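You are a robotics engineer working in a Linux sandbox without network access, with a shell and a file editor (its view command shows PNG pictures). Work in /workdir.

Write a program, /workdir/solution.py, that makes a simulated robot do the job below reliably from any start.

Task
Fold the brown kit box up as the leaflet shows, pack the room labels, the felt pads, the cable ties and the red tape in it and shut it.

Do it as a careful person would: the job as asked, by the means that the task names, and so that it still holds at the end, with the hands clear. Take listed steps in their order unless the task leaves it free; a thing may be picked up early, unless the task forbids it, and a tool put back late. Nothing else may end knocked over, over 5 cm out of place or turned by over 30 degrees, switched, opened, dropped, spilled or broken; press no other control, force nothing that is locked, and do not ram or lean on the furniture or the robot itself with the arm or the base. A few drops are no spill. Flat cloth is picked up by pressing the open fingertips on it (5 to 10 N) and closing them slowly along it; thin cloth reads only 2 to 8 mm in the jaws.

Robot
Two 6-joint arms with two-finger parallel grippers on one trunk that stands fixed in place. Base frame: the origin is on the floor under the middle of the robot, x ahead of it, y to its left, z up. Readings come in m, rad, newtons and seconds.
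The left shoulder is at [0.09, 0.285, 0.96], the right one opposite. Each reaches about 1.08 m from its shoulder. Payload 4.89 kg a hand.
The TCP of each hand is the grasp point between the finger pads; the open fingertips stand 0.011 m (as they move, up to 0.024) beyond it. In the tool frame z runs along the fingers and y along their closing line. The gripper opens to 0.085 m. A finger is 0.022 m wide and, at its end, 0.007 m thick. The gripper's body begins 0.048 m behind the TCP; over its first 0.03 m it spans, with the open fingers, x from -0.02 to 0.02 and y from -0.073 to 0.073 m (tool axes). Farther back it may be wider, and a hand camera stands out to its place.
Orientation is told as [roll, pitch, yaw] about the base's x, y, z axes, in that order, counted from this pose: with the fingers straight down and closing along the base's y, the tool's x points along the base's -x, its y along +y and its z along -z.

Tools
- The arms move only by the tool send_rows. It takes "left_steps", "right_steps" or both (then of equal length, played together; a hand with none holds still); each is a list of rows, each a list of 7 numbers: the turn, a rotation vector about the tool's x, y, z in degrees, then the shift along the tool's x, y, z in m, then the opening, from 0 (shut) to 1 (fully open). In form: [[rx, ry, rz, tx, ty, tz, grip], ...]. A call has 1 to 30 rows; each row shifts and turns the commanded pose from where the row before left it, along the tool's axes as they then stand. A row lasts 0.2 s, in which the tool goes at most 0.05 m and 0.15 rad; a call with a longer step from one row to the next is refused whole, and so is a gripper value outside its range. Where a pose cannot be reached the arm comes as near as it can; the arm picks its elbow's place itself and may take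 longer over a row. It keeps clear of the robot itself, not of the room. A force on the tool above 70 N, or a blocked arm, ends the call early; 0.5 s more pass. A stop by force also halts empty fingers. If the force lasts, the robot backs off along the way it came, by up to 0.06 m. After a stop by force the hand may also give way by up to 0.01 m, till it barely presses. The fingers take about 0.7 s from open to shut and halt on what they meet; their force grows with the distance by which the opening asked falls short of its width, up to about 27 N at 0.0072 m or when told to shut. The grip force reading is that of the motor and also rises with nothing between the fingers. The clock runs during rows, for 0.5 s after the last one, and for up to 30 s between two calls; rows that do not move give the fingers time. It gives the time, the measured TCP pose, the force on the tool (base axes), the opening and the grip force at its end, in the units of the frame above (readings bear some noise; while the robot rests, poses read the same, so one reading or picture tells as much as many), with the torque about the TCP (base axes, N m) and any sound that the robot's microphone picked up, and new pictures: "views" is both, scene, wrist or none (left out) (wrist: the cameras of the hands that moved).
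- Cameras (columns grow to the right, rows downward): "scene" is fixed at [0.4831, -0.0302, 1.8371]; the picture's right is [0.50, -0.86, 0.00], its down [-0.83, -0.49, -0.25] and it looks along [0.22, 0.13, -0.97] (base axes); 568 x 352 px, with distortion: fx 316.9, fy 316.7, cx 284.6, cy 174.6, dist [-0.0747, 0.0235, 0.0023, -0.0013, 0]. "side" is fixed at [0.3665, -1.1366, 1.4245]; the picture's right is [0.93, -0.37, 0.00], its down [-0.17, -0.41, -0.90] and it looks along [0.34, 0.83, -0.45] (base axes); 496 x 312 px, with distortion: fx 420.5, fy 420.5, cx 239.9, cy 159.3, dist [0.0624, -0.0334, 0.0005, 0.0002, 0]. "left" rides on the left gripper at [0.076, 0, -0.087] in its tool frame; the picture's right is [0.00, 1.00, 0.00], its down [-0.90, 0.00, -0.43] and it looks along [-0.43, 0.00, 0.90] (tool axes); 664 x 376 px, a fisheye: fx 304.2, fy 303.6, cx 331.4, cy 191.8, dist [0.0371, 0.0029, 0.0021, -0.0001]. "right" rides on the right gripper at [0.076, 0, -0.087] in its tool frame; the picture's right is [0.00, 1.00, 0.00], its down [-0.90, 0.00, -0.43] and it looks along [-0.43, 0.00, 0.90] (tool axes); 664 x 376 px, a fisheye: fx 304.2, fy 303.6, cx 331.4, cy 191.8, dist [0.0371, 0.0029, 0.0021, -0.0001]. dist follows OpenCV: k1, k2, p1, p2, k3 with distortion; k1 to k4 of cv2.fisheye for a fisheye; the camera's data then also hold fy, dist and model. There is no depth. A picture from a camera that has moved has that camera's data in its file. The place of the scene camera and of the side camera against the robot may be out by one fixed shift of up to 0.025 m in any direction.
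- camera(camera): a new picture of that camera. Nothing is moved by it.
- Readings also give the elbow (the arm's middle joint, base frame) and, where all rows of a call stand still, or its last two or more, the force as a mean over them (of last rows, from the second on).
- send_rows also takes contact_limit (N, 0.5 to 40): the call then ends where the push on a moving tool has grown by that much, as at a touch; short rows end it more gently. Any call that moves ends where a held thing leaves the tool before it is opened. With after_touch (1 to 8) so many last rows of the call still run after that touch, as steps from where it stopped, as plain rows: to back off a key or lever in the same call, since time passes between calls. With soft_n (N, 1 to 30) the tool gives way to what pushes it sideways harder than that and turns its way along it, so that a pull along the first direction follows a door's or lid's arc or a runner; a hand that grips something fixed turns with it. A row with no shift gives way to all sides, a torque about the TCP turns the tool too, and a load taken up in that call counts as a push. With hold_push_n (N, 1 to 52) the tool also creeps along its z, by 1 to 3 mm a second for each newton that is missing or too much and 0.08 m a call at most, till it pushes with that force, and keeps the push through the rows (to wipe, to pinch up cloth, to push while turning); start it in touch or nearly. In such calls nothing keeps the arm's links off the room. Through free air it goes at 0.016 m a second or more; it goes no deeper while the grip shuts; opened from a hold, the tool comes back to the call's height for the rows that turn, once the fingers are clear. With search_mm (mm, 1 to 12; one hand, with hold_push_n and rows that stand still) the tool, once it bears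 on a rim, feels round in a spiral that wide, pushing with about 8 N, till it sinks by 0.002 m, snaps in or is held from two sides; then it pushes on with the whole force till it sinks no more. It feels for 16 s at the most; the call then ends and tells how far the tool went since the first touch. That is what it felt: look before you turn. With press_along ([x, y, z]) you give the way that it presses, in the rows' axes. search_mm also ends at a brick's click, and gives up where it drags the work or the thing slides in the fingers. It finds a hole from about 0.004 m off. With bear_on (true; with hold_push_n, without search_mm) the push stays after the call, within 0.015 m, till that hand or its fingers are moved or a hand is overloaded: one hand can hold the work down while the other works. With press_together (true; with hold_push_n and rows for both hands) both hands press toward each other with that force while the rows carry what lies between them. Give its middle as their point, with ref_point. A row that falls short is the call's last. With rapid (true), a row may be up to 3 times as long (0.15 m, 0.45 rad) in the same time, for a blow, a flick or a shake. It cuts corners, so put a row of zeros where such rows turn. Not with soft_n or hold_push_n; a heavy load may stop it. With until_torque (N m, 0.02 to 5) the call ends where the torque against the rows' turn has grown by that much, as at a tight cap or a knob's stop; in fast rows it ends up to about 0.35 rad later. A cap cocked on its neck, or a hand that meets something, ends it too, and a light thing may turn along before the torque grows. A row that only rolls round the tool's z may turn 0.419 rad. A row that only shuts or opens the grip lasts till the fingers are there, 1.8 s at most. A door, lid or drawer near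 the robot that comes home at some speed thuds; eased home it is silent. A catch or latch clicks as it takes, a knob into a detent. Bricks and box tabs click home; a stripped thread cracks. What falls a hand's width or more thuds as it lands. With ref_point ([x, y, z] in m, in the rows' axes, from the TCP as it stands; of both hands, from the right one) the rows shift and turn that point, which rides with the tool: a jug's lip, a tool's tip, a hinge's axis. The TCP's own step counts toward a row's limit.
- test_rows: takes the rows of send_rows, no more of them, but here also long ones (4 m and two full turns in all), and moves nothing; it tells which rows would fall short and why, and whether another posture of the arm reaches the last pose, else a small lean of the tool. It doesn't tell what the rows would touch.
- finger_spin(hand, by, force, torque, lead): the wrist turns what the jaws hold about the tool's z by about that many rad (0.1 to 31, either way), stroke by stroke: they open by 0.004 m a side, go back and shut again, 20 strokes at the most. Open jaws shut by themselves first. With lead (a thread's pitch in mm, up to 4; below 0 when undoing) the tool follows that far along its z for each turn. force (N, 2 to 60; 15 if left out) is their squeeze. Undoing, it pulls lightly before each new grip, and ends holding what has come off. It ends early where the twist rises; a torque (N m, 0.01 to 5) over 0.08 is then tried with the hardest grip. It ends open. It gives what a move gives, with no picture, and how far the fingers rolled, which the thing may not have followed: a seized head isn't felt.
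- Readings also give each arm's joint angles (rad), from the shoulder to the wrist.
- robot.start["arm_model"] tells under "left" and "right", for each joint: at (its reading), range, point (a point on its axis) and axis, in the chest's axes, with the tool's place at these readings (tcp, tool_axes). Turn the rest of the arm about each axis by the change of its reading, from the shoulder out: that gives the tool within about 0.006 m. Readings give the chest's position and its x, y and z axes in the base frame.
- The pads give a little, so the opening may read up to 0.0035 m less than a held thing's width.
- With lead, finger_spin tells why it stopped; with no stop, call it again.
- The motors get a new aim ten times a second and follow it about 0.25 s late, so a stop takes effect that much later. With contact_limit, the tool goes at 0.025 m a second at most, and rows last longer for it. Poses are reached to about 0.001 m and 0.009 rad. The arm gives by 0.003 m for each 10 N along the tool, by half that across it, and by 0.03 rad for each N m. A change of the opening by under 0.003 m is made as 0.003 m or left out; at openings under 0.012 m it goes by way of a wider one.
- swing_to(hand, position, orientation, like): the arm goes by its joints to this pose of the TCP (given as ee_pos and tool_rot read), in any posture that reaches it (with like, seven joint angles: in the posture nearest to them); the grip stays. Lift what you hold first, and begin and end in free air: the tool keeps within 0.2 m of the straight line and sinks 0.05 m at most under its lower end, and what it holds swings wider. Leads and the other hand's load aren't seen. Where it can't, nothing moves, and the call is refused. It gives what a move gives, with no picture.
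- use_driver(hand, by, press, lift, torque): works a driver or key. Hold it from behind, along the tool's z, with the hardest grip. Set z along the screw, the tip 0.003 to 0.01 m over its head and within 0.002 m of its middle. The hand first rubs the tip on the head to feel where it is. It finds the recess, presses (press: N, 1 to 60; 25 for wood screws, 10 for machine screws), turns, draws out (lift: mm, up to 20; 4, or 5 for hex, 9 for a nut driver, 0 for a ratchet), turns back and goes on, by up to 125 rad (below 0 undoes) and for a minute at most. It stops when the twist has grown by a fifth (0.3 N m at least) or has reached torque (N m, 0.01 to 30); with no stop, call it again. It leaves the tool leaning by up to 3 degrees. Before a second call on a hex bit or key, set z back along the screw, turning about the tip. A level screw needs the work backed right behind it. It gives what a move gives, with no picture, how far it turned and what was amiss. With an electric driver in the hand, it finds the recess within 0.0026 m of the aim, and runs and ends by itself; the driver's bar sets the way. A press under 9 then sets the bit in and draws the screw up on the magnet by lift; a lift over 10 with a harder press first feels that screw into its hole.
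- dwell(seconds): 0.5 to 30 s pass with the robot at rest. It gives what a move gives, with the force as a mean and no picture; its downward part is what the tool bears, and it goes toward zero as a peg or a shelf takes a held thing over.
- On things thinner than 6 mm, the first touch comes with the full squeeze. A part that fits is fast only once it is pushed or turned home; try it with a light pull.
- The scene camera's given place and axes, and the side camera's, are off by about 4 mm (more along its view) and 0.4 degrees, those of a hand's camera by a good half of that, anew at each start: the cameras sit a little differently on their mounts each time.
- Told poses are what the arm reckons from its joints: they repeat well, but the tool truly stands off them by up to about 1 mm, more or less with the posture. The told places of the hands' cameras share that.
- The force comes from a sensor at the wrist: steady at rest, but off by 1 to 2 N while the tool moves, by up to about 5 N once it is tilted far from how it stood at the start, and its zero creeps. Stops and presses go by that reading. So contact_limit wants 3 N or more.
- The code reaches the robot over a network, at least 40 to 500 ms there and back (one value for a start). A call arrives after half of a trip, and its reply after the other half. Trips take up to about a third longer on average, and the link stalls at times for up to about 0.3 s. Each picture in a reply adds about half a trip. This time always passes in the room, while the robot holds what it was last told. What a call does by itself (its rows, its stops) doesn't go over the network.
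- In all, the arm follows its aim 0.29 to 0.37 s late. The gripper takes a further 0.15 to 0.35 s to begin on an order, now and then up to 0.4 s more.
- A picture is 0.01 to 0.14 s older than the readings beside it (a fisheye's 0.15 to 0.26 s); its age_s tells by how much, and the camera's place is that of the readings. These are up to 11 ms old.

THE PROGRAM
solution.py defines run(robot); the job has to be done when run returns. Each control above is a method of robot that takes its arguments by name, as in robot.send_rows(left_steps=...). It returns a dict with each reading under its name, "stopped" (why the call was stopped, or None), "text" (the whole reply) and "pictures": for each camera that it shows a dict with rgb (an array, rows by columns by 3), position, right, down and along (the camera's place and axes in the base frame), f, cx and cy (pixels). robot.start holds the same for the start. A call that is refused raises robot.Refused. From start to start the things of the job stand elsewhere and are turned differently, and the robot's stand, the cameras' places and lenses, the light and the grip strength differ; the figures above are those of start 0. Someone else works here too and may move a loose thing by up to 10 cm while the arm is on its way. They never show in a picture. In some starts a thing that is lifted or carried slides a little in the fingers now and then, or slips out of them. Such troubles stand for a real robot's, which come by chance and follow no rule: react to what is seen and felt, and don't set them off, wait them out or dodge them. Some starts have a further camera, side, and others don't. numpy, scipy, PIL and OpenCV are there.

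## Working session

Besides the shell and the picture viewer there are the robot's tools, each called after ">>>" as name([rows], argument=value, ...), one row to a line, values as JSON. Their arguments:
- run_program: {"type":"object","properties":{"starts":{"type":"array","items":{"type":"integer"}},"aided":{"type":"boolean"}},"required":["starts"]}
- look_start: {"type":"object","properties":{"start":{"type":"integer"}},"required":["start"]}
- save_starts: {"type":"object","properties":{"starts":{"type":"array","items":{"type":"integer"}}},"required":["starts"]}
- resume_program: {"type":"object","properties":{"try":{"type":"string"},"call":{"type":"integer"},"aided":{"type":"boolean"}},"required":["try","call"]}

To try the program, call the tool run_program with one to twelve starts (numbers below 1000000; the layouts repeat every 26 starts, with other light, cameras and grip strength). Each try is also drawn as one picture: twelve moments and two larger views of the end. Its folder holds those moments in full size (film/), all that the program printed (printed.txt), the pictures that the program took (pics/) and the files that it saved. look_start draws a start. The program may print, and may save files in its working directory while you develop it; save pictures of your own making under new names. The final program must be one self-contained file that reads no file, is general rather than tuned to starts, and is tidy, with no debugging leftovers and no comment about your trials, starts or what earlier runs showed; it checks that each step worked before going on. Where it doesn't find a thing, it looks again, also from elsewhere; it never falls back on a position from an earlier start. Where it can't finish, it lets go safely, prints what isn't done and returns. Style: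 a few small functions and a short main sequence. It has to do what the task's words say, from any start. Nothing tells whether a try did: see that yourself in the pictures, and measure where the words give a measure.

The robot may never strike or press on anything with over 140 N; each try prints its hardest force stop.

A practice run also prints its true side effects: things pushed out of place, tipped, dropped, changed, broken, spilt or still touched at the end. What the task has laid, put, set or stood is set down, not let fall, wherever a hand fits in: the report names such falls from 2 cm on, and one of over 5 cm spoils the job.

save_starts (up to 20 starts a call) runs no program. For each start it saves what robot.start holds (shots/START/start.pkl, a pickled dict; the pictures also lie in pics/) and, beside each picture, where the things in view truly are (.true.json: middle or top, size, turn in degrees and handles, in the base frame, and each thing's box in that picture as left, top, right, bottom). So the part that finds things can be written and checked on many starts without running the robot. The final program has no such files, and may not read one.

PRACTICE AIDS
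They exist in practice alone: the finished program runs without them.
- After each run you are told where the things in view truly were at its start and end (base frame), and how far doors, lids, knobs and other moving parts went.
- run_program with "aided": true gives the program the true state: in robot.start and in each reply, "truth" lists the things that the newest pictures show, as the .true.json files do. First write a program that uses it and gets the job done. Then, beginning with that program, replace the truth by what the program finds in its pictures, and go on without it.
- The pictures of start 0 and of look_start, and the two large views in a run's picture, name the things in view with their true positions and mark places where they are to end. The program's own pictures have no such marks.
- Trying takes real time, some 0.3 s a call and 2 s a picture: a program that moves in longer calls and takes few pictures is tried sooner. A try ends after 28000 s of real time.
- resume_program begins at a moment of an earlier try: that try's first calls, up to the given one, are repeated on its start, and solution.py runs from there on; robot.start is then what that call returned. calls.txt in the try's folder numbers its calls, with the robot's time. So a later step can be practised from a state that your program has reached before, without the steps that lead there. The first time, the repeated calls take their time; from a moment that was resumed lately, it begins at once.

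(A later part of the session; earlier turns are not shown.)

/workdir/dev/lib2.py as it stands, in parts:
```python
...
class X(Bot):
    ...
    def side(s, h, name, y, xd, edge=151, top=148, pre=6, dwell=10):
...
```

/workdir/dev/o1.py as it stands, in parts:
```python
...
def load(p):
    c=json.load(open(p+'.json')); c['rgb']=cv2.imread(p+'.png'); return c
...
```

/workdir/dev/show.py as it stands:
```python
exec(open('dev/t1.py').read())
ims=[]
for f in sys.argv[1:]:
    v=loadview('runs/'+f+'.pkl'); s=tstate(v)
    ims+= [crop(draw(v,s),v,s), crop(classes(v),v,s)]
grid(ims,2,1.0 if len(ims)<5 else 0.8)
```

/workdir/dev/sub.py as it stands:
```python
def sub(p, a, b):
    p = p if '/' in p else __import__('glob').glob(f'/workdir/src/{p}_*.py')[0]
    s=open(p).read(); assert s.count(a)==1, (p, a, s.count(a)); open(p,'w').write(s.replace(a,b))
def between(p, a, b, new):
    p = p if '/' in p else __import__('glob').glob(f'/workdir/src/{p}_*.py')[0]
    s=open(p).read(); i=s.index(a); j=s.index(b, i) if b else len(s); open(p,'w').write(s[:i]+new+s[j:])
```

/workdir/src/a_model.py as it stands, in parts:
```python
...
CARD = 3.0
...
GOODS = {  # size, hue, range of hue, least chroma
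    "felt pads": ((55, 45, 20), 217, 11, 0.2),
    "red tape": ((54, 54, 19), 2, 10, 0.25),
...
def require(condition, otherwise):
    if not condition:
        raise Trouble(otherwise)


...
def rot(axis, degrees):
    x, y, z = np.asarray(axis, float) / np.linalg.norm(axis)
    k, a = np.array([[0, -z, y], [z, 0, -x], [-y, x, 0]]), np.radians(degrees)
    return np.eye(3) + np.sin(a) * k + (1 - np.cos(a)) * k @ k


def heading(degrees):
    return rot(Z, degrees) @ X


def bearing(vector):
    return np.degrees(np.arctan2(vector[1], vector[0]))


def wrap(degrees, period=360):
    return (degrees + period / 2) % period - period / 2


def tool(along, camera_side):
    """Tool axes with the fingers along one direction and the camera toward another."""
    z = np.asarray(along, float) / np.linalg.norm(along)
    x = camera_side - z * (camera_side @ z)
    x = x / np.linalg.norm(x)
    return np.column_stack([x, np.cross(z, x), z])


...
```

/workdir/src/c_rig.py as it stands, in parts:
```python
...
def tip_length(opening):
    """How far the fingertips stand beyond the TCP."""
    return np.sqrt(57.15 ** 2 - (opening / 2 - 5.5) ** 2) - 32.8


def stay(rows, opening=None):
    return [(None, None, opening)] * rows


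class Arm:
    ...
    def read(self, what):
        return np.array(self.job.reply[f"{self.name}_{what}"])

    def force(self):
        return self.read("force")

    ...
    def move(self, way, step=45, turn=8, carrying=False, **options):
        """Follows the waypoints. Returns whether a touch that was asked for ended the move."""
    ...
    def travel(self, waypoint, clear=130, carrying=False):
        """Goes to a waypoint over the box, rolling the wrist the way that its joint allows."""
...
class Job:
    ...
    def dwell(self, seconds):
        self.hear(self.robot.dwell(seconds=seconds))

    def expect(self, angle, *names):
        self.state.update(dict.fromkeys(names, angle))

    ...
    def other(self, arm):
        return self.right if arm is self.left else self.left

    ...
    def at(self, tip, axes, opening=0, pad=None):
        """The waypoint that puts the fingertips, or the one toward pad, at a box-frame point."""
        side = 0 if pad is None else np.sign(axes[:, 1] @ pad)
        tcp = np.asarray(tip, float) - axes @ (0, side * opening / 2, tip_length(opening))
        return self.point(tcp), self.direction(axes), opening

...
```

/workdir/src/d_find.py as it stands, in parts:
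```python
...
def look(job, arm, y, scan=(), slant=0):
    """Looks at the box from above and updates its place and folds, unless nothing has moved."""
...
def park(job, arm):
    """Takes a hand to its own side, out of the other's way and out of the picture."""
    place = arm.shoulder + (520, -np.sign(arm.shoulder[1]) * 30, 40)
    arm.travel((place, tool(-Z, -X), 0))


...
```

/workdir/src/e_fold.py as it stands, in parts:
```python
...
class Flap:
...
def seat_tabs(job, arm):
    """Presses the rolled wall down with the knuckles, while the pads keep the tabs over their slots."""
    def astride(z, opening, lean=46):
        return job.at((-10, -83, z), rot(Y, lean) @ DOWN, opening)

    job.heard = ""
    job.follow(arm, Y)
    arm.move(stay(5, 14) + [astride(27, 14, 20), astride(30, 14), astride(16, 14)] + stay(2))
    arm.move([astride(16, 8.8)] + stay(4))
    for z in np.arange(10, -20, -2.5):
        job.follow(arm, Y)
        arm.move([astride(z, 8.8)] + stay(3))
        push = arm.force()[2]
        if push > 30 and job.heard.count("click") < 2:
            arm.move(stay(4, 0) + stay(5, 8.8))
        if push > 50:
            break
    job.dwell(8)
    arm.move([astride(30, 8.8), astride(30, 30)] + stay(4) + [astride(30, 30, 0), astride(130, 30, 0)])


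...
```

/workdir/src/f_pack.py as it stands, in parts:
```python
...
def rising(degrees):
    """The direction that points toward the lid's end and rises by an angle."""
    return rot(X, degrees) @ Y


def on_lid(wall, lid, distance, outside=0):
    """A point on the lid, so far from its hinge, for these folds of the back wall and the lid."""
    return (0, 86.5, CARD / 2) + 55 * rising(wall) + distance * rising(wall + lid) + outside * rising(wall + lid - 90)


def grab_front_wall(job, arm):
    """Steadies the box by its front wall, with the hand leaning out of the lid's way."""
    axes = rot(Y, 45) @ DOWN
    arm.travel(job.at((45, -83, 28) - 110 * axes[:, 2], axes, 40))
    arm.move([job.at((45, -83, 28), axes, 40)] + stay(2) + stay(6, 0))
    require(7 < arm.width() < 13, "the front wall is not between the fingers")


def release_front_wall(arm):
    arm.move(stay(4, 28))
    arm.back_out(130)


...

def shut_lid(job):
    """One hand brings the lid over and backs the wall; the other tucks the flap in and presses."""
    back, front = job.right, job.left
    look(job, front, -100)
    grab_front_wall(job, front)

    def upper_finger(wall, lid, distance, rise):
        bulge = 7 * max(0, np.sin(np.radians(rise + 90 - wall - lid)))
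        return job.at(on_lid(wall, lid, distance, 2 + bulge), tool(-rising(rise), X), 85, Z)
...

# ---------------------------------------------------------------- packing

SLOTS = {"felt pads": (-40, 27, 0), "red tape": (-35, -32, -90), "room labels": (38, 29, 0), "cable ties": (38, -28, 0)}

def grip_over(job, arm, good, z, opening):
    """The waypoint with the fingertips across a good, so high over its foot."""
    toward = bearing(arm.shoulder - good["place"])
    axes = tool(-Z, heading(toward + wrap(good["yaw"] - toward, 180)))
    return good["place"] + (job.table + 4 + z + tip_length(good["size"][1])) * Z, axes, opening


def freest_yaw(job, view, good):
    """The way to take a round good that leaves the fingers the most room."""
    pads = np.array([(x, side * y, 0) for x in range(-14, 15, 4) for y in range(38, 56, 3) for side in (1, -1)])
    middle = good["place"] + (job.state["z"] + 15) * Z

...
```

```bash
cd /workdir; dev/mv 047_start117 284 318 'BW|LID|FLAP|LW|RW|LBE|RBE|LS|RS'; echo; dev/mv 047_start121 268 289 'BW|LID|FLAP|LW|RW|LS|RS'
```

```text
c285 t797 l hover:1097 e [0 0 0] F [0.8 -0.7 0.5] w69.4 g0 K2 732,-046,741 179.0 0 RW=91 RBE=87 LID=18 FLAP=57 BW=43 RS=89 LW=91 LBE=86 LS=89
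c287 t800 l look:595 e [0 0 0] F [1.7 -0.9 0.9] w0.0 g22 K2 732,-046,741 179.0 0 RW=91 RBE=87 LID=18 FLAP=57 BW=43 RS=89 LW=91 LBE=86 LS=89
c289 t804 l grab_front_wall:969 e [0 1 1] F [-4.2 0.2 -2.7] w40.1 g0 K2 732,-046,741 179.0 0 RW=91 RBE=87 LID=18 FLAP=57 BW=43 RS=89 LW=91 LBE=86 LS=89
c290 t808 l grab_front_wall:970 e [0 -1 -1] F [-5. 0.3 -2.1] w9.5 g30 K2 732,-049,741 179.0 0 RW=91 RBE=87 LID=18 FLAP=57 BW=42 RS=89 LW=91 LBE=86 LS=89
c291 t811 r shut_lid:1026 e [0 0 0] F [1.3 -0.5 -3.2] w85.3 g0 K2 732,-049,742 179.0 0 RW=91 RBE=87 LID=17 FLAP=57 BW=42 RS=89 LW=91 LBE=86 LS=89
c292 t813 r shut_lid:1027 e [0 1 0] F [1.5 -0.6 -3. ] w85.3 g0 K2 731,-049,741 179.0 0 RW=91 RBE=87 LID=17 FLAP=57 BW=42 RS=89 LW=91 LBE=86 LS=89
c293 t817 r shut_lid:1029 e [0 1 5] F [1.2 -3.3 7.9] w86.0 g2 K2 731,-048,741 179.0 0 RW=106 RBE=90 LID=57 FLAP=57 BW=90 RS=89 LW=91 LBE=90 LS=89
c294 t818 l release_front_wall:975 e [0 0 -1] F [-5. 1.4 -4.8] w28.6 g0 K2 731,-048,741 179.0 0 RW=114 RBE=90 LID=60 FLAP=57 BW=90 RS=89 LW=91 LBE=90 LS=89
c295 t820 l release_front_wall:976 e [0 -1 0] F [-4.2 0.4 -1.9] w28.6 g0 K2 731,-047,741 179.0 0 RW=91 RBE=90 LID=61 FLAP=57 BW=90 RS=89 LW=91 LBE=90 LS=89
c296 t825 l shut_lid:1032 e [-1 0 0] F [-0.2 -0.5 0.1] w0.0 g23 K2 731,-047,741 179.0 0 RW=91 RBE=90 LID=61 FLAP=47 BW=90 RS=89 LW=91 LBE=90 LS=89
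c297 t826 l shut_lid:1033 e [1 0 0] F [0.2 -0.3 0.5] w0.0 g22 K2 731,-047,741 179.0 0 RW=91 RBE=90 LID=61 FLAP=47 BW=90 RS=89 LW=91 LBE=90 LS=89
c298 t828 l shut_lid:1035 e [1 1 0] F [-0.2 0.2 0.3] w0.0 g21 K2 731,-047,741 179.0 0 RW=91 RBE=90 LID=61 FLAP=56 BW=90 RS=89 LW=91 LBE=90 LS=89
c299 t830 l shut_lid:1035 e [1 1 0] F [0.1 -0.1 0.8] w0.0 g21 K2 731,-047,741 179.0 0 RW=91 RBE=90 LID=65 FLAP=66 BW=88 RS=89 LW=91 LBE=90 LS=89
c300 t831 l shut_lid:1035 e [1 1 0] F [-0.5 1.3 1.5] w0.0 g22 K2 732,-047,741 179.0 0 RW=91 RBE=89 LID=66 FLAP=79 BW=88 RS=89 LW=91 LBE=89 LS=89
c301 t833 l shut_lid:1035 e [1 1 0] F [-0.7 1.6 1.8] w0.0 g21 K2 731,-047,741 179.0 0 RW=91 RBE=89 LID=66 FLAP=91 BW=87 RS=89 LW=91 LBE=89 LS=89
c302 t834 l shut_lid:1035 e [1 2 1] F [0.8 2.9 1.6] w0.0 g21 K2 731,-047,741 179.0 0 RW=91 RBE=89 LID=68 FLAP=97 BW=87 RS=89 LW=91 LBE=89 LS=89
c303 t835 l shut_lid:1035 e [1 2 0] F [0.2 1.9 1.6] w0.0 g21 K2 731,-047,741 179.0 0 RW=91 RBE=89 LID=73 FLAP=98 BW=87 RS=89 LW=91 LBE=89 LS=89
c304 t837 l shut_lid:1035 e [1 1 0] F [0. 2.6 1.4] w0.0 g21 K2 732,-047,741 179.0 0 RW=91 RBE=89 LID=76 FLAP=98 BW=88 RS=89 LW=91 LBE=89 LS=89
c305 t838 l shut_lid:1035 e [1 2 0] F [0. 2.5 1.4] w0.0 g21 K2 732,-047,741 179.0 0 RW=91 RBE=89 LID=79 FLAP=98 BW=88 RS=89 LW=91 LBE=89 LS=89
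c306 t840 r shut_lid:1036 e [0 0 1] F [0.6 -3.3 -1.6] w85.3 g1 K2 732,-047,742 179.0 0 RW=91 RBE=89 LID=79 FLAP=97 BW=87 RS=89 LW=91 LBE=89 LS=89
c307 t843 l shut_lid:1037 e [1 1 -1] F [0.8 0.1 0. ] w0.0 g22 K2 732,-045,741 179.0 0 RW=91 RBE=89 LID=77 FLAP=90 BW=86 RS=89 LW=91 LBE=89 LS=89
c308 t846 l shut_lid:1038 e [0 0 0] F [-0.4 0.4 6.3] w0.0 g21 K2 733,-044,741 179.0 0 RW=91 RBE=89 LID=78 FLAP=90 BW=86 RS=89 LW=90 LBE=89 LS=89
c309 t848 l let_go:1181 e [0 0 0] F [0.5 0. 0.4] w29.9 g0 K2 733,-044,741 179.0 0 RW=91 RBE=89 LID=78 FLAP=91 BW=86 RS=89 LW=90 LBE=89 LS=89
c310 t850 l let_go:1182 e [0 0 0] F [1. 0.1 1.1] w29.9 g0 K2 733,-044,741 179.0 0 RW=91 RBE=89 LID=78 FLAP=91 BW=86 RS=90 LW=90 LBE=89 LS=90
c311 t851 r let_go:1181 e [-1 1 1] F [0.3 0.2 -1.2] w85.3 g0 K2 733,-044,741 179.0 0 RW=91 RBE=89 LID=78 FLAP=91 BW=86 RS=90 LW=90 LBE=89 LS=90
c312 t853 r let_go:1182 e [-1 1 1] F [0.4 0.1 -1.3] w85.3 g0 K2 733,-044,741 179.0 0 RW=91 RBE=89 LID=78 FLAP=91 BW=86 RS=90 LW=90 LBE=89 LS=90
c313 t858 l look:595 e [1 0 0] F [1.3 -1. 1.3] w0.0 g25 K2 733,-044,741 179.0 0 RW=91 RBE=89 LID=78 FLAP=91 BW=86 RS=90 LW=90 LBE=89 LS=90
c315 t862 l grab_front_wall:969 e [0 0 1] F [-4.5 -0.2 -2.3] w40.1 g0 K2 733,-044,741 179.0 0 RW=91 RBE=89 LID=78 FLAP=91 BW=86 RS=90 LW=90 LBE=89 LS=90
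c316 t865 l grab_front_wall:970 e [0 0 0] F [-4.1 0.6 -1.6] w0.0 g20 K2 788,-049,741 171.0 0 RW=92 RBE=90 LID=78 FLAP=91 BW=86 RS=91 LW=90 LBE=89 LS=90
c317 t867 l let_go:1181 e [0 0 0] F [-4.2 0.8 -2.1] w29.9 g0 K2 788,-049,741 171.0 0 RW=92 RBE=90 LID=78 FLAP=91 BW=86 RS=91 LW=90 LBE=89 LS=90
c318 t869 l let_go:1182 e [0 0 -1] F [-4.3 0.2 -2.2] w29.9 g0 K2 788,-049,741 171.0 0 RW=92 RBE=90 LID=78 FLAP=91 BW=86 RS=91 LW=90 LBE=89 LS=90

c268 t828 l shut_lid:1035 e [0 0 1] F [1.3 0.4 2. ] w0.0 g14 K2 708,-042,741 179.0 0 RS=89 BW=86 RW=91 LID=68 FLAP=76 LW=91 LS=89
c269 t829 l shut_lid:1035 e [0 0 1] F [0.3 1.8 2.5] w0.0 g13 K2 708,-042,741 179.0 0 RS=89 BW=86 RW=91 LID=69 FLAP=90 LW=91 LS=89
c270 t831 l shut_lid:1035 e [1 1 1] F [0.3 2.7 2.3] w0.0 g13 K2 708,-042,741 179.0 0 RS=89 BW=86 RW=91 LID=70 FLAP=98 LW=91 LS=89
c271 t832 l shut_lid:1035 e [1 1 1] F [0.8 1.9 1.9] w0.0 g14 K2 708,-042,741 179.0 0 RS=89 BW=86 RW=91 LID=75 FLAP=98 LW=91 LS=89
c272 t834 l shut_lid:1035 e [0 1 0] F [0.5 1. 2. ] w0.0 g13 K2 708,-042,741 179.0 0 RS=89 BW=86 RW=91 LID=78 FLAP=99 LW=91 LS=89
c273 t836 l shut_lid:1035 e [0 1 1] F [0.3 1.9 2. ] w0.0 g13 K2 708,-043,741 179.0 0 RS=89 BW=87 RW=91 LID=81 FLAP=99 LW=91 LS=89
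c274 t838 r shut_lid:1036 e [-1 0 -1] F [0.5 -3.3 -1.8] w85.3 g0 K2 708,-043,742 179.0 0 RS=89 BW=87 RW=91 LID=81 FLAP=98 LW=91 LS=89
c275 t840 l shut_lid:1037 e [0 0 0] F [0.5 0.3 0.6] w0.0 g19 K2 708,-041,741 179.0 0 RS=89 BW=87 RW=91 LID=81 FLAP=93 LW=91 LS=89
c276 t844 l shut_lid:1038 e [1 1 1] F [0.8 -0.2 1.5] w0.0 g14 K2 708,-041,741 179.0 0 RS=89 BW=88 RW=91 LID=91 FLAP=89 LW=91 LS=89
c277 t846 l shut_lid:1041 e [1 1 2] F [0.4 0.8 3.7] w0.0 g14 K2 708,-041,741 179.0 0 RS=89 BW=88 RW=91 LID=92 FLAP=88 LW=91 LS=89
c278 t848 l shut_lid:1041 e [1 1 4] F [-1. 1. 9.] w0.0 g13 K2 708,-041,741 179.0 0 RS=89 BW=88 RW=91 LID=92 FLAP=88 LW=91 LS=89
c279 t849 l shut_lid:1041 e [1 0 7] F [-2.4 1.2 15.1] w0.0 g13 K2 708,-041,741 179.0 0 RS=89 BW=88 RW=91 LID=92 FLAP=86 LW=91 LS=89
c280 t851 l shut_lid:1041 e [1 0 10] F [-4. 1.5 21.2] w0.0 g14 K2 708,-041,741 179.0 0 RS=89 BW=88 RW=91 LID=92 FLAP=86 LW=91 LS=89
c281 t853 l shut_lid:1041 e [1 0 13] F [-3.6 0.5 26.3] w0.0 g12 K2 708,-042,741 179.0 0 RS=89 BW=88 RW=91 LID=92 FLAP=86 LW=91 LS=89
c282 t854 l shut_lid:1041 e [1 0 16] F [-5. 1. 30.6] w0.0 g13 K2 708,-042,741 179.0 0 RS=89 BW=88 RW=91 LID=92 FLAP=86 LW=91 LS=89
c283 t856 l shut_lid:1041 e [1 0 19] F [-6.6 1.7 36.4] w0.0 g13 K2 708,-042,741 179.0 0 RS=89 BW=88 RW=91 LID=92 FLAP=86 LW=91 LS=89
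c285 t869 l shut_lid:1045 e [0 1 0] F [0.9 -0.4 -0.4] w0.0 g19 K2 709,-042,741 179.0 0 RS=89 BW=88 RW=90 LID=92 FLAP=86 LW=90 LS=89
c286 t872 r shut_lid:1046 e [-1 1 -1] F [0.8 -0.2 -0.9] w85.3 g0 K2 709,-042,741 179.0 0 RS=89 BW=88 RW=90 LID=92 FLAP=86 LW=90 LS=89
c287 t875 r park:606 e [1 0 0] F [0.7 0.1 -1.1] w0.0 g19 K2 709,-042,741 179.0 0 RS=89 BW=88 RW=90 LID=92 FLAP=86 LW=90 LS=89
c288 t880 l look:595 e [0 1 1] F [-2.4 -1.2 1.3] w0.0 g18 K2 709,-042,741 179.0 0 RS=89 BW=88 RW=90 LID=92 FLAP=86 LW=90 LS=89
```

```bash
cd /workdir; python3 dev/show.py 047_start117/v038 047_start117/v051 047_start117/v052 047_start117/v054
```

```text
(no output)
```

View /workdir/view/a.png

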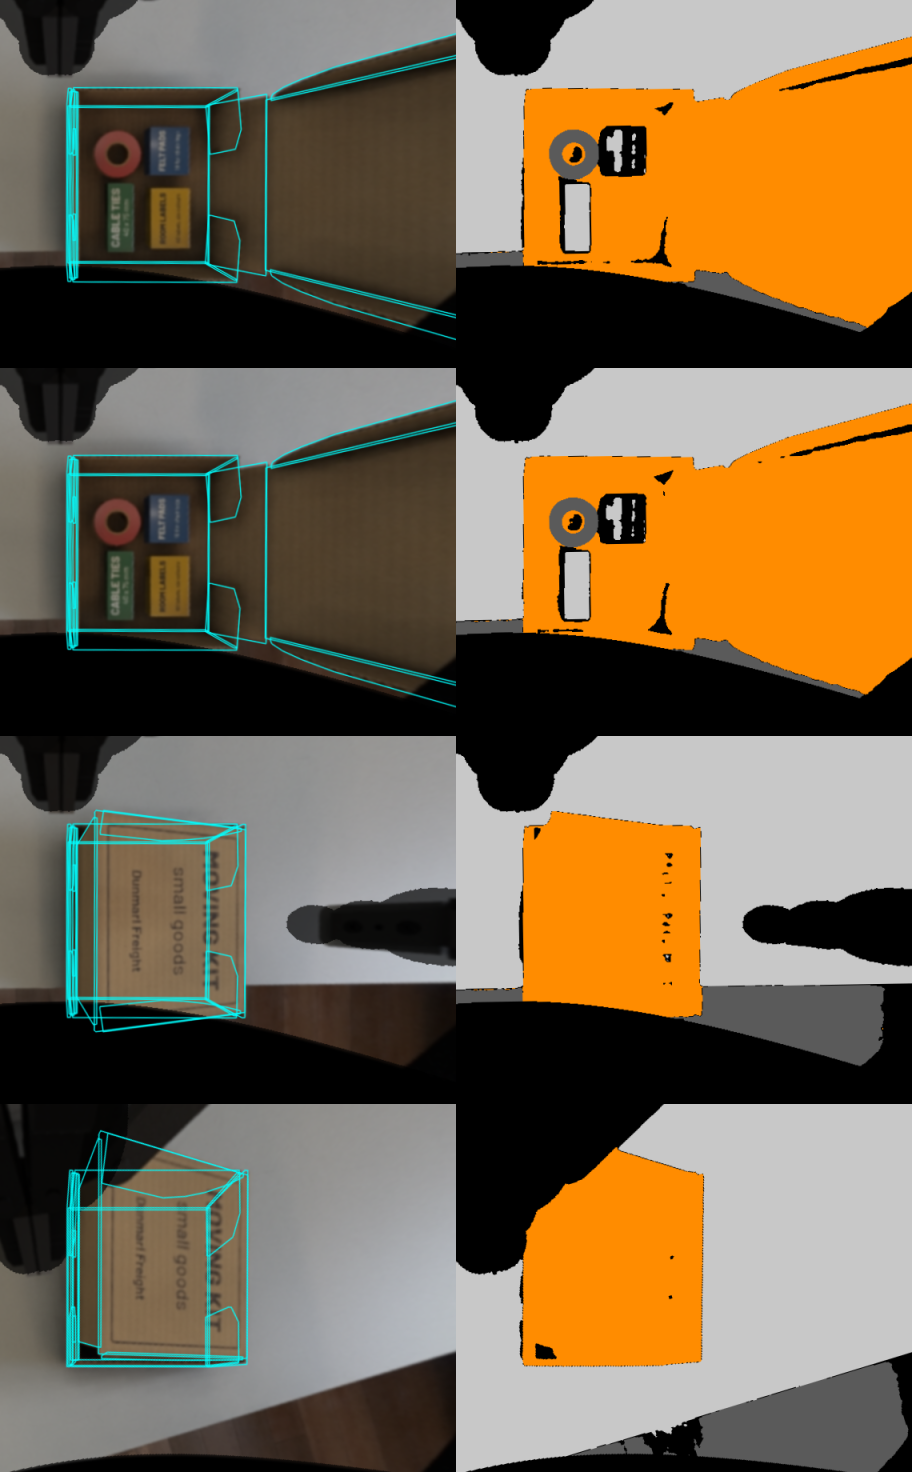

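```bash
cd /workdir; dev/mv 047_start119 133 185 'FW|WT|IW' | cut -c1-150; sed -n '/roll_front/,/raise_back/p' runs/047_start119/log.txt | cut -c1-120;  python3 -c "
import pickle,numpy as np
d=pickle.load(open('runs/047_start120/job236.pkl','rb')); print(d['arms']['left'][:1])"
```

```text
c133 t426 l roll_front_wall:896 e [0 0 2] F [2.3 2.4 4.2] w9.2 g23 H39 K0 714,-037,741 180.0 0 IW=122 WT=57 FW=90
c134 t428 l roll_front_wall:897 e [0 0 1] F [2.2 2.6 3.9] w9.2 g22 H39 K0 714,-037,741 180.0 0 IW=121 WT=58 FW=90
c135 t432 l seat_tabs:914 e [0 -1 3] F [-1.7 -2. 8. ] w14.3 g1 H39 K0 714,-037,741 180.0 0 IW=121 WT=53 FW=90
c136 t436 l seat_tabs:915 e [0 0 2] F [-1.9 -0.2 6.8] w10.5 g2 H39 K0 714,-037,741 180.0 0 IW=120 WT=58 FW=90
c138 t439 r bear_down:461 e [1 0 14] F [-6.9 0.2 34.2] w0.0 g24 K0 714,-037,741 180.0 0 IW=116 WT=63 FW=90
c139 t440 r bear_down:461 e [3 0 17] F [-6. 0.2 38.2] w0.0 g23 K0 714,-037,741 180.0 0 IW=117 WT=63 FW=90
c140 t442 r bear_down:461 e [4 0 17] F [-0.7 -1.4 39.5] w0.0 g23 K0 714,-037,741 180.0 0 IW=117 WT=63 FW=90
c141 t444 l seat_tabs:918 e [0 1 7] F [-2.9 3.9 17.6] w9.2 g13 H38 K0 714,-037,741 180.0 0 IW=117 WT=63 FW=90
c142 t446 l seat_tabs:918 e [0 0 10] F [-2.4 2.1 21.6] w9.2 g13 H38 K0 714,-037,741 180.0 0 IW=117 WT=63 FW=90
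c143 t447 l seat_tabs:918 e [0 0 12] F [-2.9 2.2 27.5] w9.2 g14 H38 K0 714,-037,741 180.0 0 IW=116 WT=64 FW=90
c144 t449 l seat_tabs:918 e [0 0 14] F [-3.2 2.7 30.8] w9.7 g14 H38 K0 714,-037,741 180.0 0 IW=114 WT=66 FW=90
c145 t457 l seat_tabs:921 e [0 -1 12] F [-1.9 0. 25.8] w18.4 g0 H38 K2 714,-037,741 180.0 0 IW=94 WT=86 FW=90
c146 t459 l seat_tabs:918 e [0 1 15] F [-2.9 4.1 32.4] w9.7 g4 H38 K2 714,-037,741 180.0 0 IW=94 WT=86 FW=90
c147 t461 l seat_tabs:918 e [0 0 17] F [-3.4 4.7 36.7] w9.7 g4 H38 K2 714,-037,741 180.0 0 IW=94 WT=86 FW=90
c148 t462 l seat_tabs:918 e [0 0 19] F [-2.8 2.6 42.1] w9.7 g4 H37 K2 714,-037,741 180.0 0 IW=92 WT=88 FW=90
c149 t464 l seat_tabs:918 e [0 0 22] F [-2.6 2.5 46.3] w9.7 g4 H37 K2 714,-037,741 180.0 0 IW=90 WT=90 FW=90
c150 t466 l seat_tabs:918 e [0 0 24] F [-2.7 2.9 50.3] w9.7 g4 H37 K2 714,-037,741 180.0 0 IW=90 WT=90 FW=90
c152 t476 l seat_tabs:925 e [0 0 0] F [-1.9 -0.3 1. ] w30.5 g0 H6 K2 714,-038,741 180.0 0 IW=93 WT=86 FW=90
c153 t479 l let_go:1181 e [-1 0 1] F [-1.8 -0.6 0.7] w40.5 g0 H4 K2 714,-038,741 180.0 0 IW=93 WT=86 FW=90
c154 t481 l let_go:1182 e [-1 0 0] F [-1.6 -0.1 0.6] w40.5 g0 H5 K2 714,-038,741 180.0 0 IW=93 WT=86 FW=90
c155 t483 r let_go:1182 e [3 -1 16] F [0. 0.4 0.3] w0.0 g24 K2 714,-038,741 180.0 0 IW=93 WT=86 FW=90
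c156 t487 l look:595 e [0 -1 0] F [0.3 1. -0.6] w0.0 g25 K2 714,-038,741 180.0 0 IW=93 WT=86 FW=90
c158 t491 r hold:671 e [0 0 0] F [0.4 -0.2 0.6] w0.0 g24 K2 714,-038,741 180.0 0 IW=93 WT=86 FW=90
c159 t493 r hold:672 e [0 0 0] F [0.3 0.3 0.9] w0.0 g24 K2 714,-038,741 180.0 0 IW=93 WT=86 FW=90
c160 t495 r hold:674 e [0 0 0] F [0.4 -0.1 1.5] w0.0 g23 K2 714,-038,741 180.0 0 IW=93 WT=86 FW=90
c161 t497 r bear_down:461 e [0 0 16] F [-9.8 -1.1 34.5] w0.0 g23 K2 714,-038,741 180.0 0 IW=93 WT=86 FW=90
c162 t498 r bear_down:461 e [2 0 18] F [-1.9 -1.6 38. ] w0.0 g23 K2 715,-038,741 180.0 0 IW=93 WT=86 FW=90
c163 t502 l look:595 e [0 0 0] F [0. 0.4 -0.5] w0.0 g24 H38 K2 715,-038,741 180.0 0 IW=93 WT=86 FW=90
c165 t506 l roll_front_wall:894 e [0 1 0] F [1.3 -0.3 0.1] w60.8 g0 H38 K2 715,-038,741 180.0 0 IW=93 WT=86 FW=90
c166 t509 l roll_front_wall:896 e [-1 0 0] F [1.5 0.2 -0.4] w65.6 g0 H38 K2 715,-038,741 180.0 0 IW=93 WT=86 FW=90
c167 t511 l roll_front_wall:896 e [0 0 1] F [1.1 -0.1 -0.1] w68.9 g0 H38 K2 715,-038,741 180.0 0 IW=93 WT=86 FW=90
c168 t513 l roll_front_wall:896 e [0 0 1] F [1. -0.1 -0.4] w62.9 g0 H38 K2 715,-038,741 180.0 0 IW=93 WT=86 FW=90
c169 t515 l roll_front_wall:896 e [0 -1 1] F [0.7 0.1 -0.2] w49.7 g0 H38 K2 715,-038,741 180.0 0 IW=93 WT=86 FW=90
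c170 t517 l roll_front_wall:896 e [0 0 1] F [1. 0.2 -0.2] w44.8 g0 H38 K2 715,-038,741 180.0 0 IW=93 WT=86 FW=90
c171 t519 l roll_front_wall:896 e [0 0 1] F [0.1 0.2 0.5] w37.5 g0 H38 K2 715,-038,741 180.0 0 IW=93 WT=86 FW=90
c172 t520 l roll_front_wall:896 e [0 0 1] F [0.1 0.3 -0.2] w32.7 g0 H38 K2 715,-038,741 180.0 0 IW=93 WT=86 FW=90
c173 t522 l roll_front_wall:896 e [-1 0 1] F [0.1 0.4 0. ] w25.7 g0 H38 K2 715,-038,741 180.0 0 IW=94 WT=86 FW=90
c174 t524 l roll_front_wall:896 e [-1 -1 1] F [0.2 0.1 -0.4] w18.1 g0 H38 K2 715,-038,741 180.0 0 IW=94 WT=85 FW=90
c175 t525 l roll_front_wall:896 e [0 -1 1] F [-0.3 -1.4 0.6] w10.0 g1 H38 K2 715,-038,741 180.0 0 IW=94 WT=85 FW=90
c176 t527 l roll_front_wall:896 e [0 0 2] F [-0.7 0.3 1.2] w9.7 g27 H38 K2 715,-038,741 180.0 0 IW=95 WT=85 FW=90
c177 t528 l roll_front_wall:897 e [0 0 2] F [-1.6 0.2 2.1] w9.7 g27 H39 K2 715,-038,741 180.0 0 IW=95 WT=85 FW=90
c178 t532 l seat_tabs:914 e [-1 0 1] F [-1.8 -0.7 1.1] w14.3 g0 H38 K0 715,-038,741 180.0 0 IW=95 WT=84 FW=90
c180 t537 r bear_down:461 e [0 0 15] F [-9.2 -0.6 34.8] w0.0 g23 K0 715,-038,741 180.0 0 IW=98 WT=82 FW=90
c181 t539 r bear_down:461 e [3 0 16] F [-2. 1.1 37.9] w0.0 g23 K0 715,-038,741 180.0 0 IW=98 WT=82 FW=90
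c182 t540 l seat_tabs:915 e [0 0 1] F [0.8 -0.8 1.7] w9.7 g4 H38 K0 715,-038,741 180.0 0 IW=98 WT=82 FW=90
c183 t542 l seat_tabs:918 e [0 0 6] F [-0.2 0.1 13.4] w9.7 g5 H37 K0 715,-038,741 180.0 0 IW=98 WT=82 FW=90
c184 t543 l seat_tabs:918 e [0 0 8] F [-0.6 0.6 18. ] w9.7 g4 H38 K0 715,-038,741 180.0 0 IW=98 WT=82 FW=90
c185 t545 l seat_tabs:918 e [0 0 10] F [-0.4 1. 22. ] w9.7 g5 H37 K0 715,-038,741 180.0 0 IW=98 WT=83 FW=90
c121 t399 roll_front_wall
   !! c137 stopped in row 2 (left hand): the held thing left the tool; 
   !! c152 stopped in row 2 (right hand): the force on the tool passed 
  TROUBLE c152 Trouble('stopped in row 2 (right hand): the force on the tool passed its limit at 70 N (the readings are 
c155 t483 roll_front_wall
  v21 l  err [ 1.4  1.2 -0.2] FW=43/90 WT=5/86 IW=38/93
  v22 l  err [ 0.6  1.6 -0.1] FW=43/90 WT=5/86 IW=38/93
   !! c179 stopped in row 5 (left hand): the held thing left the tool; 
  v23 l  err [ 2.2 -0.3 -0.2] FW=91/90
c202 t594 raise_back_wall
(array([777. , 483.4, 880.4]),)
```

```bash
cd /workdir; cat > /tmp/e.py <<'E'
exec(open('dev/sub.py').read())
sub('a','((55, 45, 20), 217, 11, 0.2)','((55, 45, 20), 217, 11, 0.1)')
sub('e','''    arm.move([astride(30, 8.8), astride(30, 30)] + stay(4) + [astride(30, 30, 0), astride(130, 30, 0)])''',
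'''    arm.move([astride(12, 8.8)] + stay(2) + [astride(15, 14)] + stay(4))
    arm.move([astride(30, 14), astride(30, 30)] + stay(3) + [astride(30, 30, 0), astride(130, 30, 0)])''')
between('f','def shut_lid(','\n\n# ---------------------------------------------------------------- packing','''def astride_hinge(job, rise, y=89, z=48):
    """The lower finger backs the wall; the upper one bears the lid down as the hand rises."""
    return job.at((0, y, z), tool(-rising(rise), X), 85, -Z)


def bring_lid_over(job, arm):
    def push(wall, lid, distance, rise):
        bulge = 7 * max(0, np.sin(np.radians(rise + 90 - wall - lid)))
        return job.at(on_lid(wall, lid, distance, 2 + bulge), tool(-rising(rise), X), 85, Z)

    grab_front_wall(job, job.other(arm))
    arm.travel(job.at((0, 330, 150), tool(-rising(30), X), 85))
    arm.move([push(40, 10, 100, 30)] + stay(1))
    job.state.update({"back wall": 70, "lid": 55})
    way = [(55, 12, 100, 30), (70, 14, 95, 35), (82, 16, 90, 40), (90, 22, 85, 45), (90, 35, 80, 50), (90, 48, 78, 54)]
    arm.move([push(*stop) for stop in way] + [astride_hinge(job, 57)] + stay(2), step=20)
    release_front_wall(job.other(arm))


def tuck_flap(job, arm, widest):
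    """Bends the flap in, with the lid open by an angle at most, and leads it down behind the front wall."""
    slanted = tool(-rising(103), -Y)

    def on_flap(gap, flap):
        gap = min(gap, widest)
        tip = on_lid(90, 90 - gap, 163) + 28 * rising(180 - gap + flap) + CARD / 2 * rising(90 - gap + flap)
        return job.at(tip - 11 * rising(13), slanted)

    arm.travel(job.at((60, -150, 190), slanted))
    arm.move([on_flap(32, 25)] + stay(2))
    for stop in ((28, 55), (27, 70), (27, 85), (27, 98), (25, 106), (20, 106), (16, 106), (13, 106)):
        arm.move([on_flap(*stop)] + stay(2), step=8)
    job.other(arm).move([astride_hinge(job, 76)] + stay(3), turn=3)
    arm.move([job.at((0, -105, 70), slanted), job.at((0, -105, 125), slanted)], step=20)


def press_lid(job, arm):
    axes = tool(-Z, -Y)
    arm.move([job.at((0, -70, 125), axes), job.at((0, -74, 100), axes)] + stay(2), step=20)
    zero = arm.force()
    require(not arm.move([job.at((0, -79, 64), axes)], step=4, contact_limit=15), "the flap is not behind the wall")
    for z in range(57, 35, -3):
        arm.move([job.at((0, -79, z), axes)] + stay(3))
        if arm.force()[2] - zero[2] > 30:
            break
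    job.dwell(10)
    arm.move([job.at((0, -79, 70), axes), job.at((0, -130, 170), axes)], step=20)


def lid_gap(job, arm):
    """The angle by which the lid stands open, seen from the side."""
    look(job, arm, -40, ["back wall", "lid", "flap"], slant=40)
    return 180 - job.state["back wall"] - job.state["lid"]


def shut_lid(job):
    """One hand brings the lid over and backs the wall; the other tucks the flap in and presses."""
    back, front = job.right, job.left
    gap = lid_gap(job, front) if job.state["back wall"] > 60 else 90
    if gap > 40:
        look(job, front, -100)
        bring_lid_over(job, back)
    else:
        back.travel(astride_hinge(job, 57, 160, 150))
        back.move([astride_hinge(job, 57, 105, 52), astride_hinge(job, 57)] + stay(2), step=15)
    if gap > 10:
        tuck_flap(job, front, gap)
    else:
        front.travel(job.at((0, -70, 125), tool(-Z, -Y)))
    press_lid(job, front)
    back.move([astride_hinge(job, 70, 100, 55), astride_hinge(job, 68, 160, 150)], step=20)
    park(job, back)
    job.expect(90, "back wall", "lid", "flap", "right back ear", "left back ear")
    require(lid_gap(job, front) < 6, "the lid does not stay shut")
''')
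sub('f','''    """The waypoint with the fingertips across a good, so high over its foot."""
    toward = bearing(arm.shoulder - good["place"])
    axes = tool(-Z, heading(toward + wrap(good["yaw"] - toward, 180)))
    return good["place"] + (job.table + 4 + z + tip_length(good["size"][1])) * Z, axes, opening
''','''    """The waypoint with the fingertips across a good, so high over its foot.

    Far out to the side, where a wall may stand, the hand leans to keep the forearm in.
    """
    toward = bearing(arm.shoulder - good["place"])
    outward = np.sign(arm.shoulder[1])
    lean = np.clip((outward * good["place"][1] - 465) / 4.5, 0, 14)
    axes = rot(X, outward * lean) @ tool(-Z, heading(toward + wrap(good["yaw"] - toward, 180)))
    return good["place"] + (job.table + 10) * Z - (z - 6 + tip_length(good["size"][1])) * axes[:, 2], axes, opening
''')
E
python3 /tmp/e.py; sed -n '/def carry_good/,/return True/p' src/f_pack.py; python3 - <<'E'
exec(open('/workdir/dev/t1.py').read())
print(rot(X,10)@-Z)
E
grep -c . /workdir/runs/047_start117/calls.txt; ls /workdir/runs/047_start117/job* /workdir/runs/047_start120/job* | tail -28 | xargs -n1 basename | tr '\n' ' '
```

```text
def carry_good(job, arm, good):
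    """Takes a good to its place in the box. Returns whether the fingers had room to take it."""
    name, width = good["name"], good["size"][1]
    x, y, turn = SLOTS[name]

    def put(z, opening):
        return *job.at((x, y, z), rot(Z, turn) @ DOWN, width)[:2], opening

    arm.travel(grip_over(job, arm, good, 70, min(width + 22, 85)), clear=0)
    if arm.move([grip_over(job, arm, good, 6, None)], step=5, contact_limit=8):
        return False
    arm.move(stay(5, 0))
    require(abs(arm.width() - width) < 5, f"the {name} is not between the fingers")
    job.goods[name] = None
    job.lifted.add(name)
    arm.travel(put(40, 0), clear=100, carrying=True)
    arm.move([put(8, 0)], step=4, contact_limit=4, carrying=True)
    require(arm.width() > width - 8, f"the {name} has slipped")
    arm.move(stay(4, width + 9) + [put(110, None)])
    job.goods[name] = {**good, "place": job.point((x, y, 0)) * (1, 1, 0), "yaw": job.state["yaw"] + turn}
    return True
[ 0.   0.2 -1. ]
332
job240.pkl job250.pkl job260.pkl job286.pkl job308.pkl job316.pkl job324.pkl job330.pkl job019.pkl job036.pkl job060.pkl job070.pkl job080.pkl job101.pkl job111.pkl job121.pkl job152.pkl job178.pkl job187.pkl job194.pkl job200.pkl job215.pkl job225.pkl job235.pkl job236.pkl job239.pkl job242.pkl job245.pkl 
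```

```bash
cd /workdir; ls shots/3/pics shots/24/pics; python3 - <<'E'
import cv2,numpy as np,glob
ims=[]
for k in (3,24):
    row=[]
    for n in ('scene','left','right'):
        f=glob.glob(f'shots/{k}/pics/*{n}.png')[0]; row.append(cv2.resize(cv2.imread(f),(600,360)))
    ims.append(np.hstack(row))
cv2.imwrite('view/a.png',np.vstack(ims))
import pickle,json
for k in (3,24):
    d=pickle.load(open(f'shots/{k}/start.pkl','rb'))
    print({n:d[n] for n in d if 'pos' in n or 'joint' in n or 'chest' in n or 'rot' in n}, d['pictures']['scene']['position'], d['pictures'].keys())
    T={}
    for f in glob.glob(f'/workdir/shots/{k}/pics/*.true.json'):
        for t in json.load(open(f))['things']: T[t['name']]=t
    print({n:(t.get('centre'),t.get('yaw')) for n,t in T.items() if not n.startswith('brown kit box ')})
E
```

```text
shots/24/pics:
000_left.json
000_left.png
000_left.true.json
000_right.json
000_right.png
000_right.true.json
000_scene.json
000_scene.png
000_scene.true.json
000_side.json
000_side.png
000_side.true.json

shots/3/pics:
000_left.json
000_left.png
000_left.true.json
000_right.json
000_right.png
000_right.true.json
000_scene.json
000_scene.png
000_scene.true.json
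000_side.json
000_side.png
000_side.true.json
{'left_ee_pos': [0.5603, -0.018, 1.0384], 'left_tool_rot': [0.0, 0.0, 0.0], 'left_joint angles': [0.517, 0.401, 0.0, 1.353, 1.752, 1.571, 0.517], 'right_ee_pos': [0.4003, -0.5535, 1.0178], 'right_tool_rot': [-0.002, 0.0, -0.002], 'right_joint angles': [-0.749, -0.332, 0.0, 2.166, 1.834, 1.573, -0.747], 'chest position': [-0.0, 0.0001, 0.9599], 'chest axes': [[1.0, 0.0, 0.0], [0.0, 1.0, 0.0], [0.0, 0.0, 1.0]]} [ 0.462  -0.0912  2.1431] dict_keys(['scene', 'right', 'left', 'side'])
{'brown kit box': ([0.459, -0.62, 0.741], 159.0), 'room labels': ([0.696, -0.392, 0.753], 145.0), 'felt pads': ([0.694, -0.305, 0.754], 137.0), 'cable ties': ([0.804, -0.229, 0.753], 144.0), 'red tape': ([0.782, -0.297, 0.753], 142.0)}
{'left_ee_pos': [0.4743, -0.0051, 1.1445], 'left_tool_rot': [-0.002, -0.002, 0.002], 'left_joint angles': [0.571, 0.202, 0.0, 1.342, 1.548, 1.569, 0.571], 'right_ee_pos': [0.4746, -0.5121, 1.1013], 'right_tool_rot': [-0.001, -0.002, 0.0], 'right_joint angles': [-0.539, -0.208, 0.0, 1.862, 1.656, 1.571, -0.539], 'chest position': [0.0002, 0.0001, 0.9599], 'chest axes': [[1.0, 0.0, 0.0], [0.0, 1.0, 0.0], [0.0, 0.0, 1.0]]} [ 0.7519 -0.4143  1.8813] dict_keys(['scene', 'right', 'left', 'side'])
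{'brown kit box': ([0.464, -0.622, 0.741], 123.0), 'room labels': ([0.81, -0.403, 0.753], -127.0), 'felt pads': ([0.724, -0.402, 0.754], -135.0), 'cable ties': ([0.652, -0.289, 0.753], -128.0), 'red tape': ([0.719, -0.313, 0.753], -130.0)}
```

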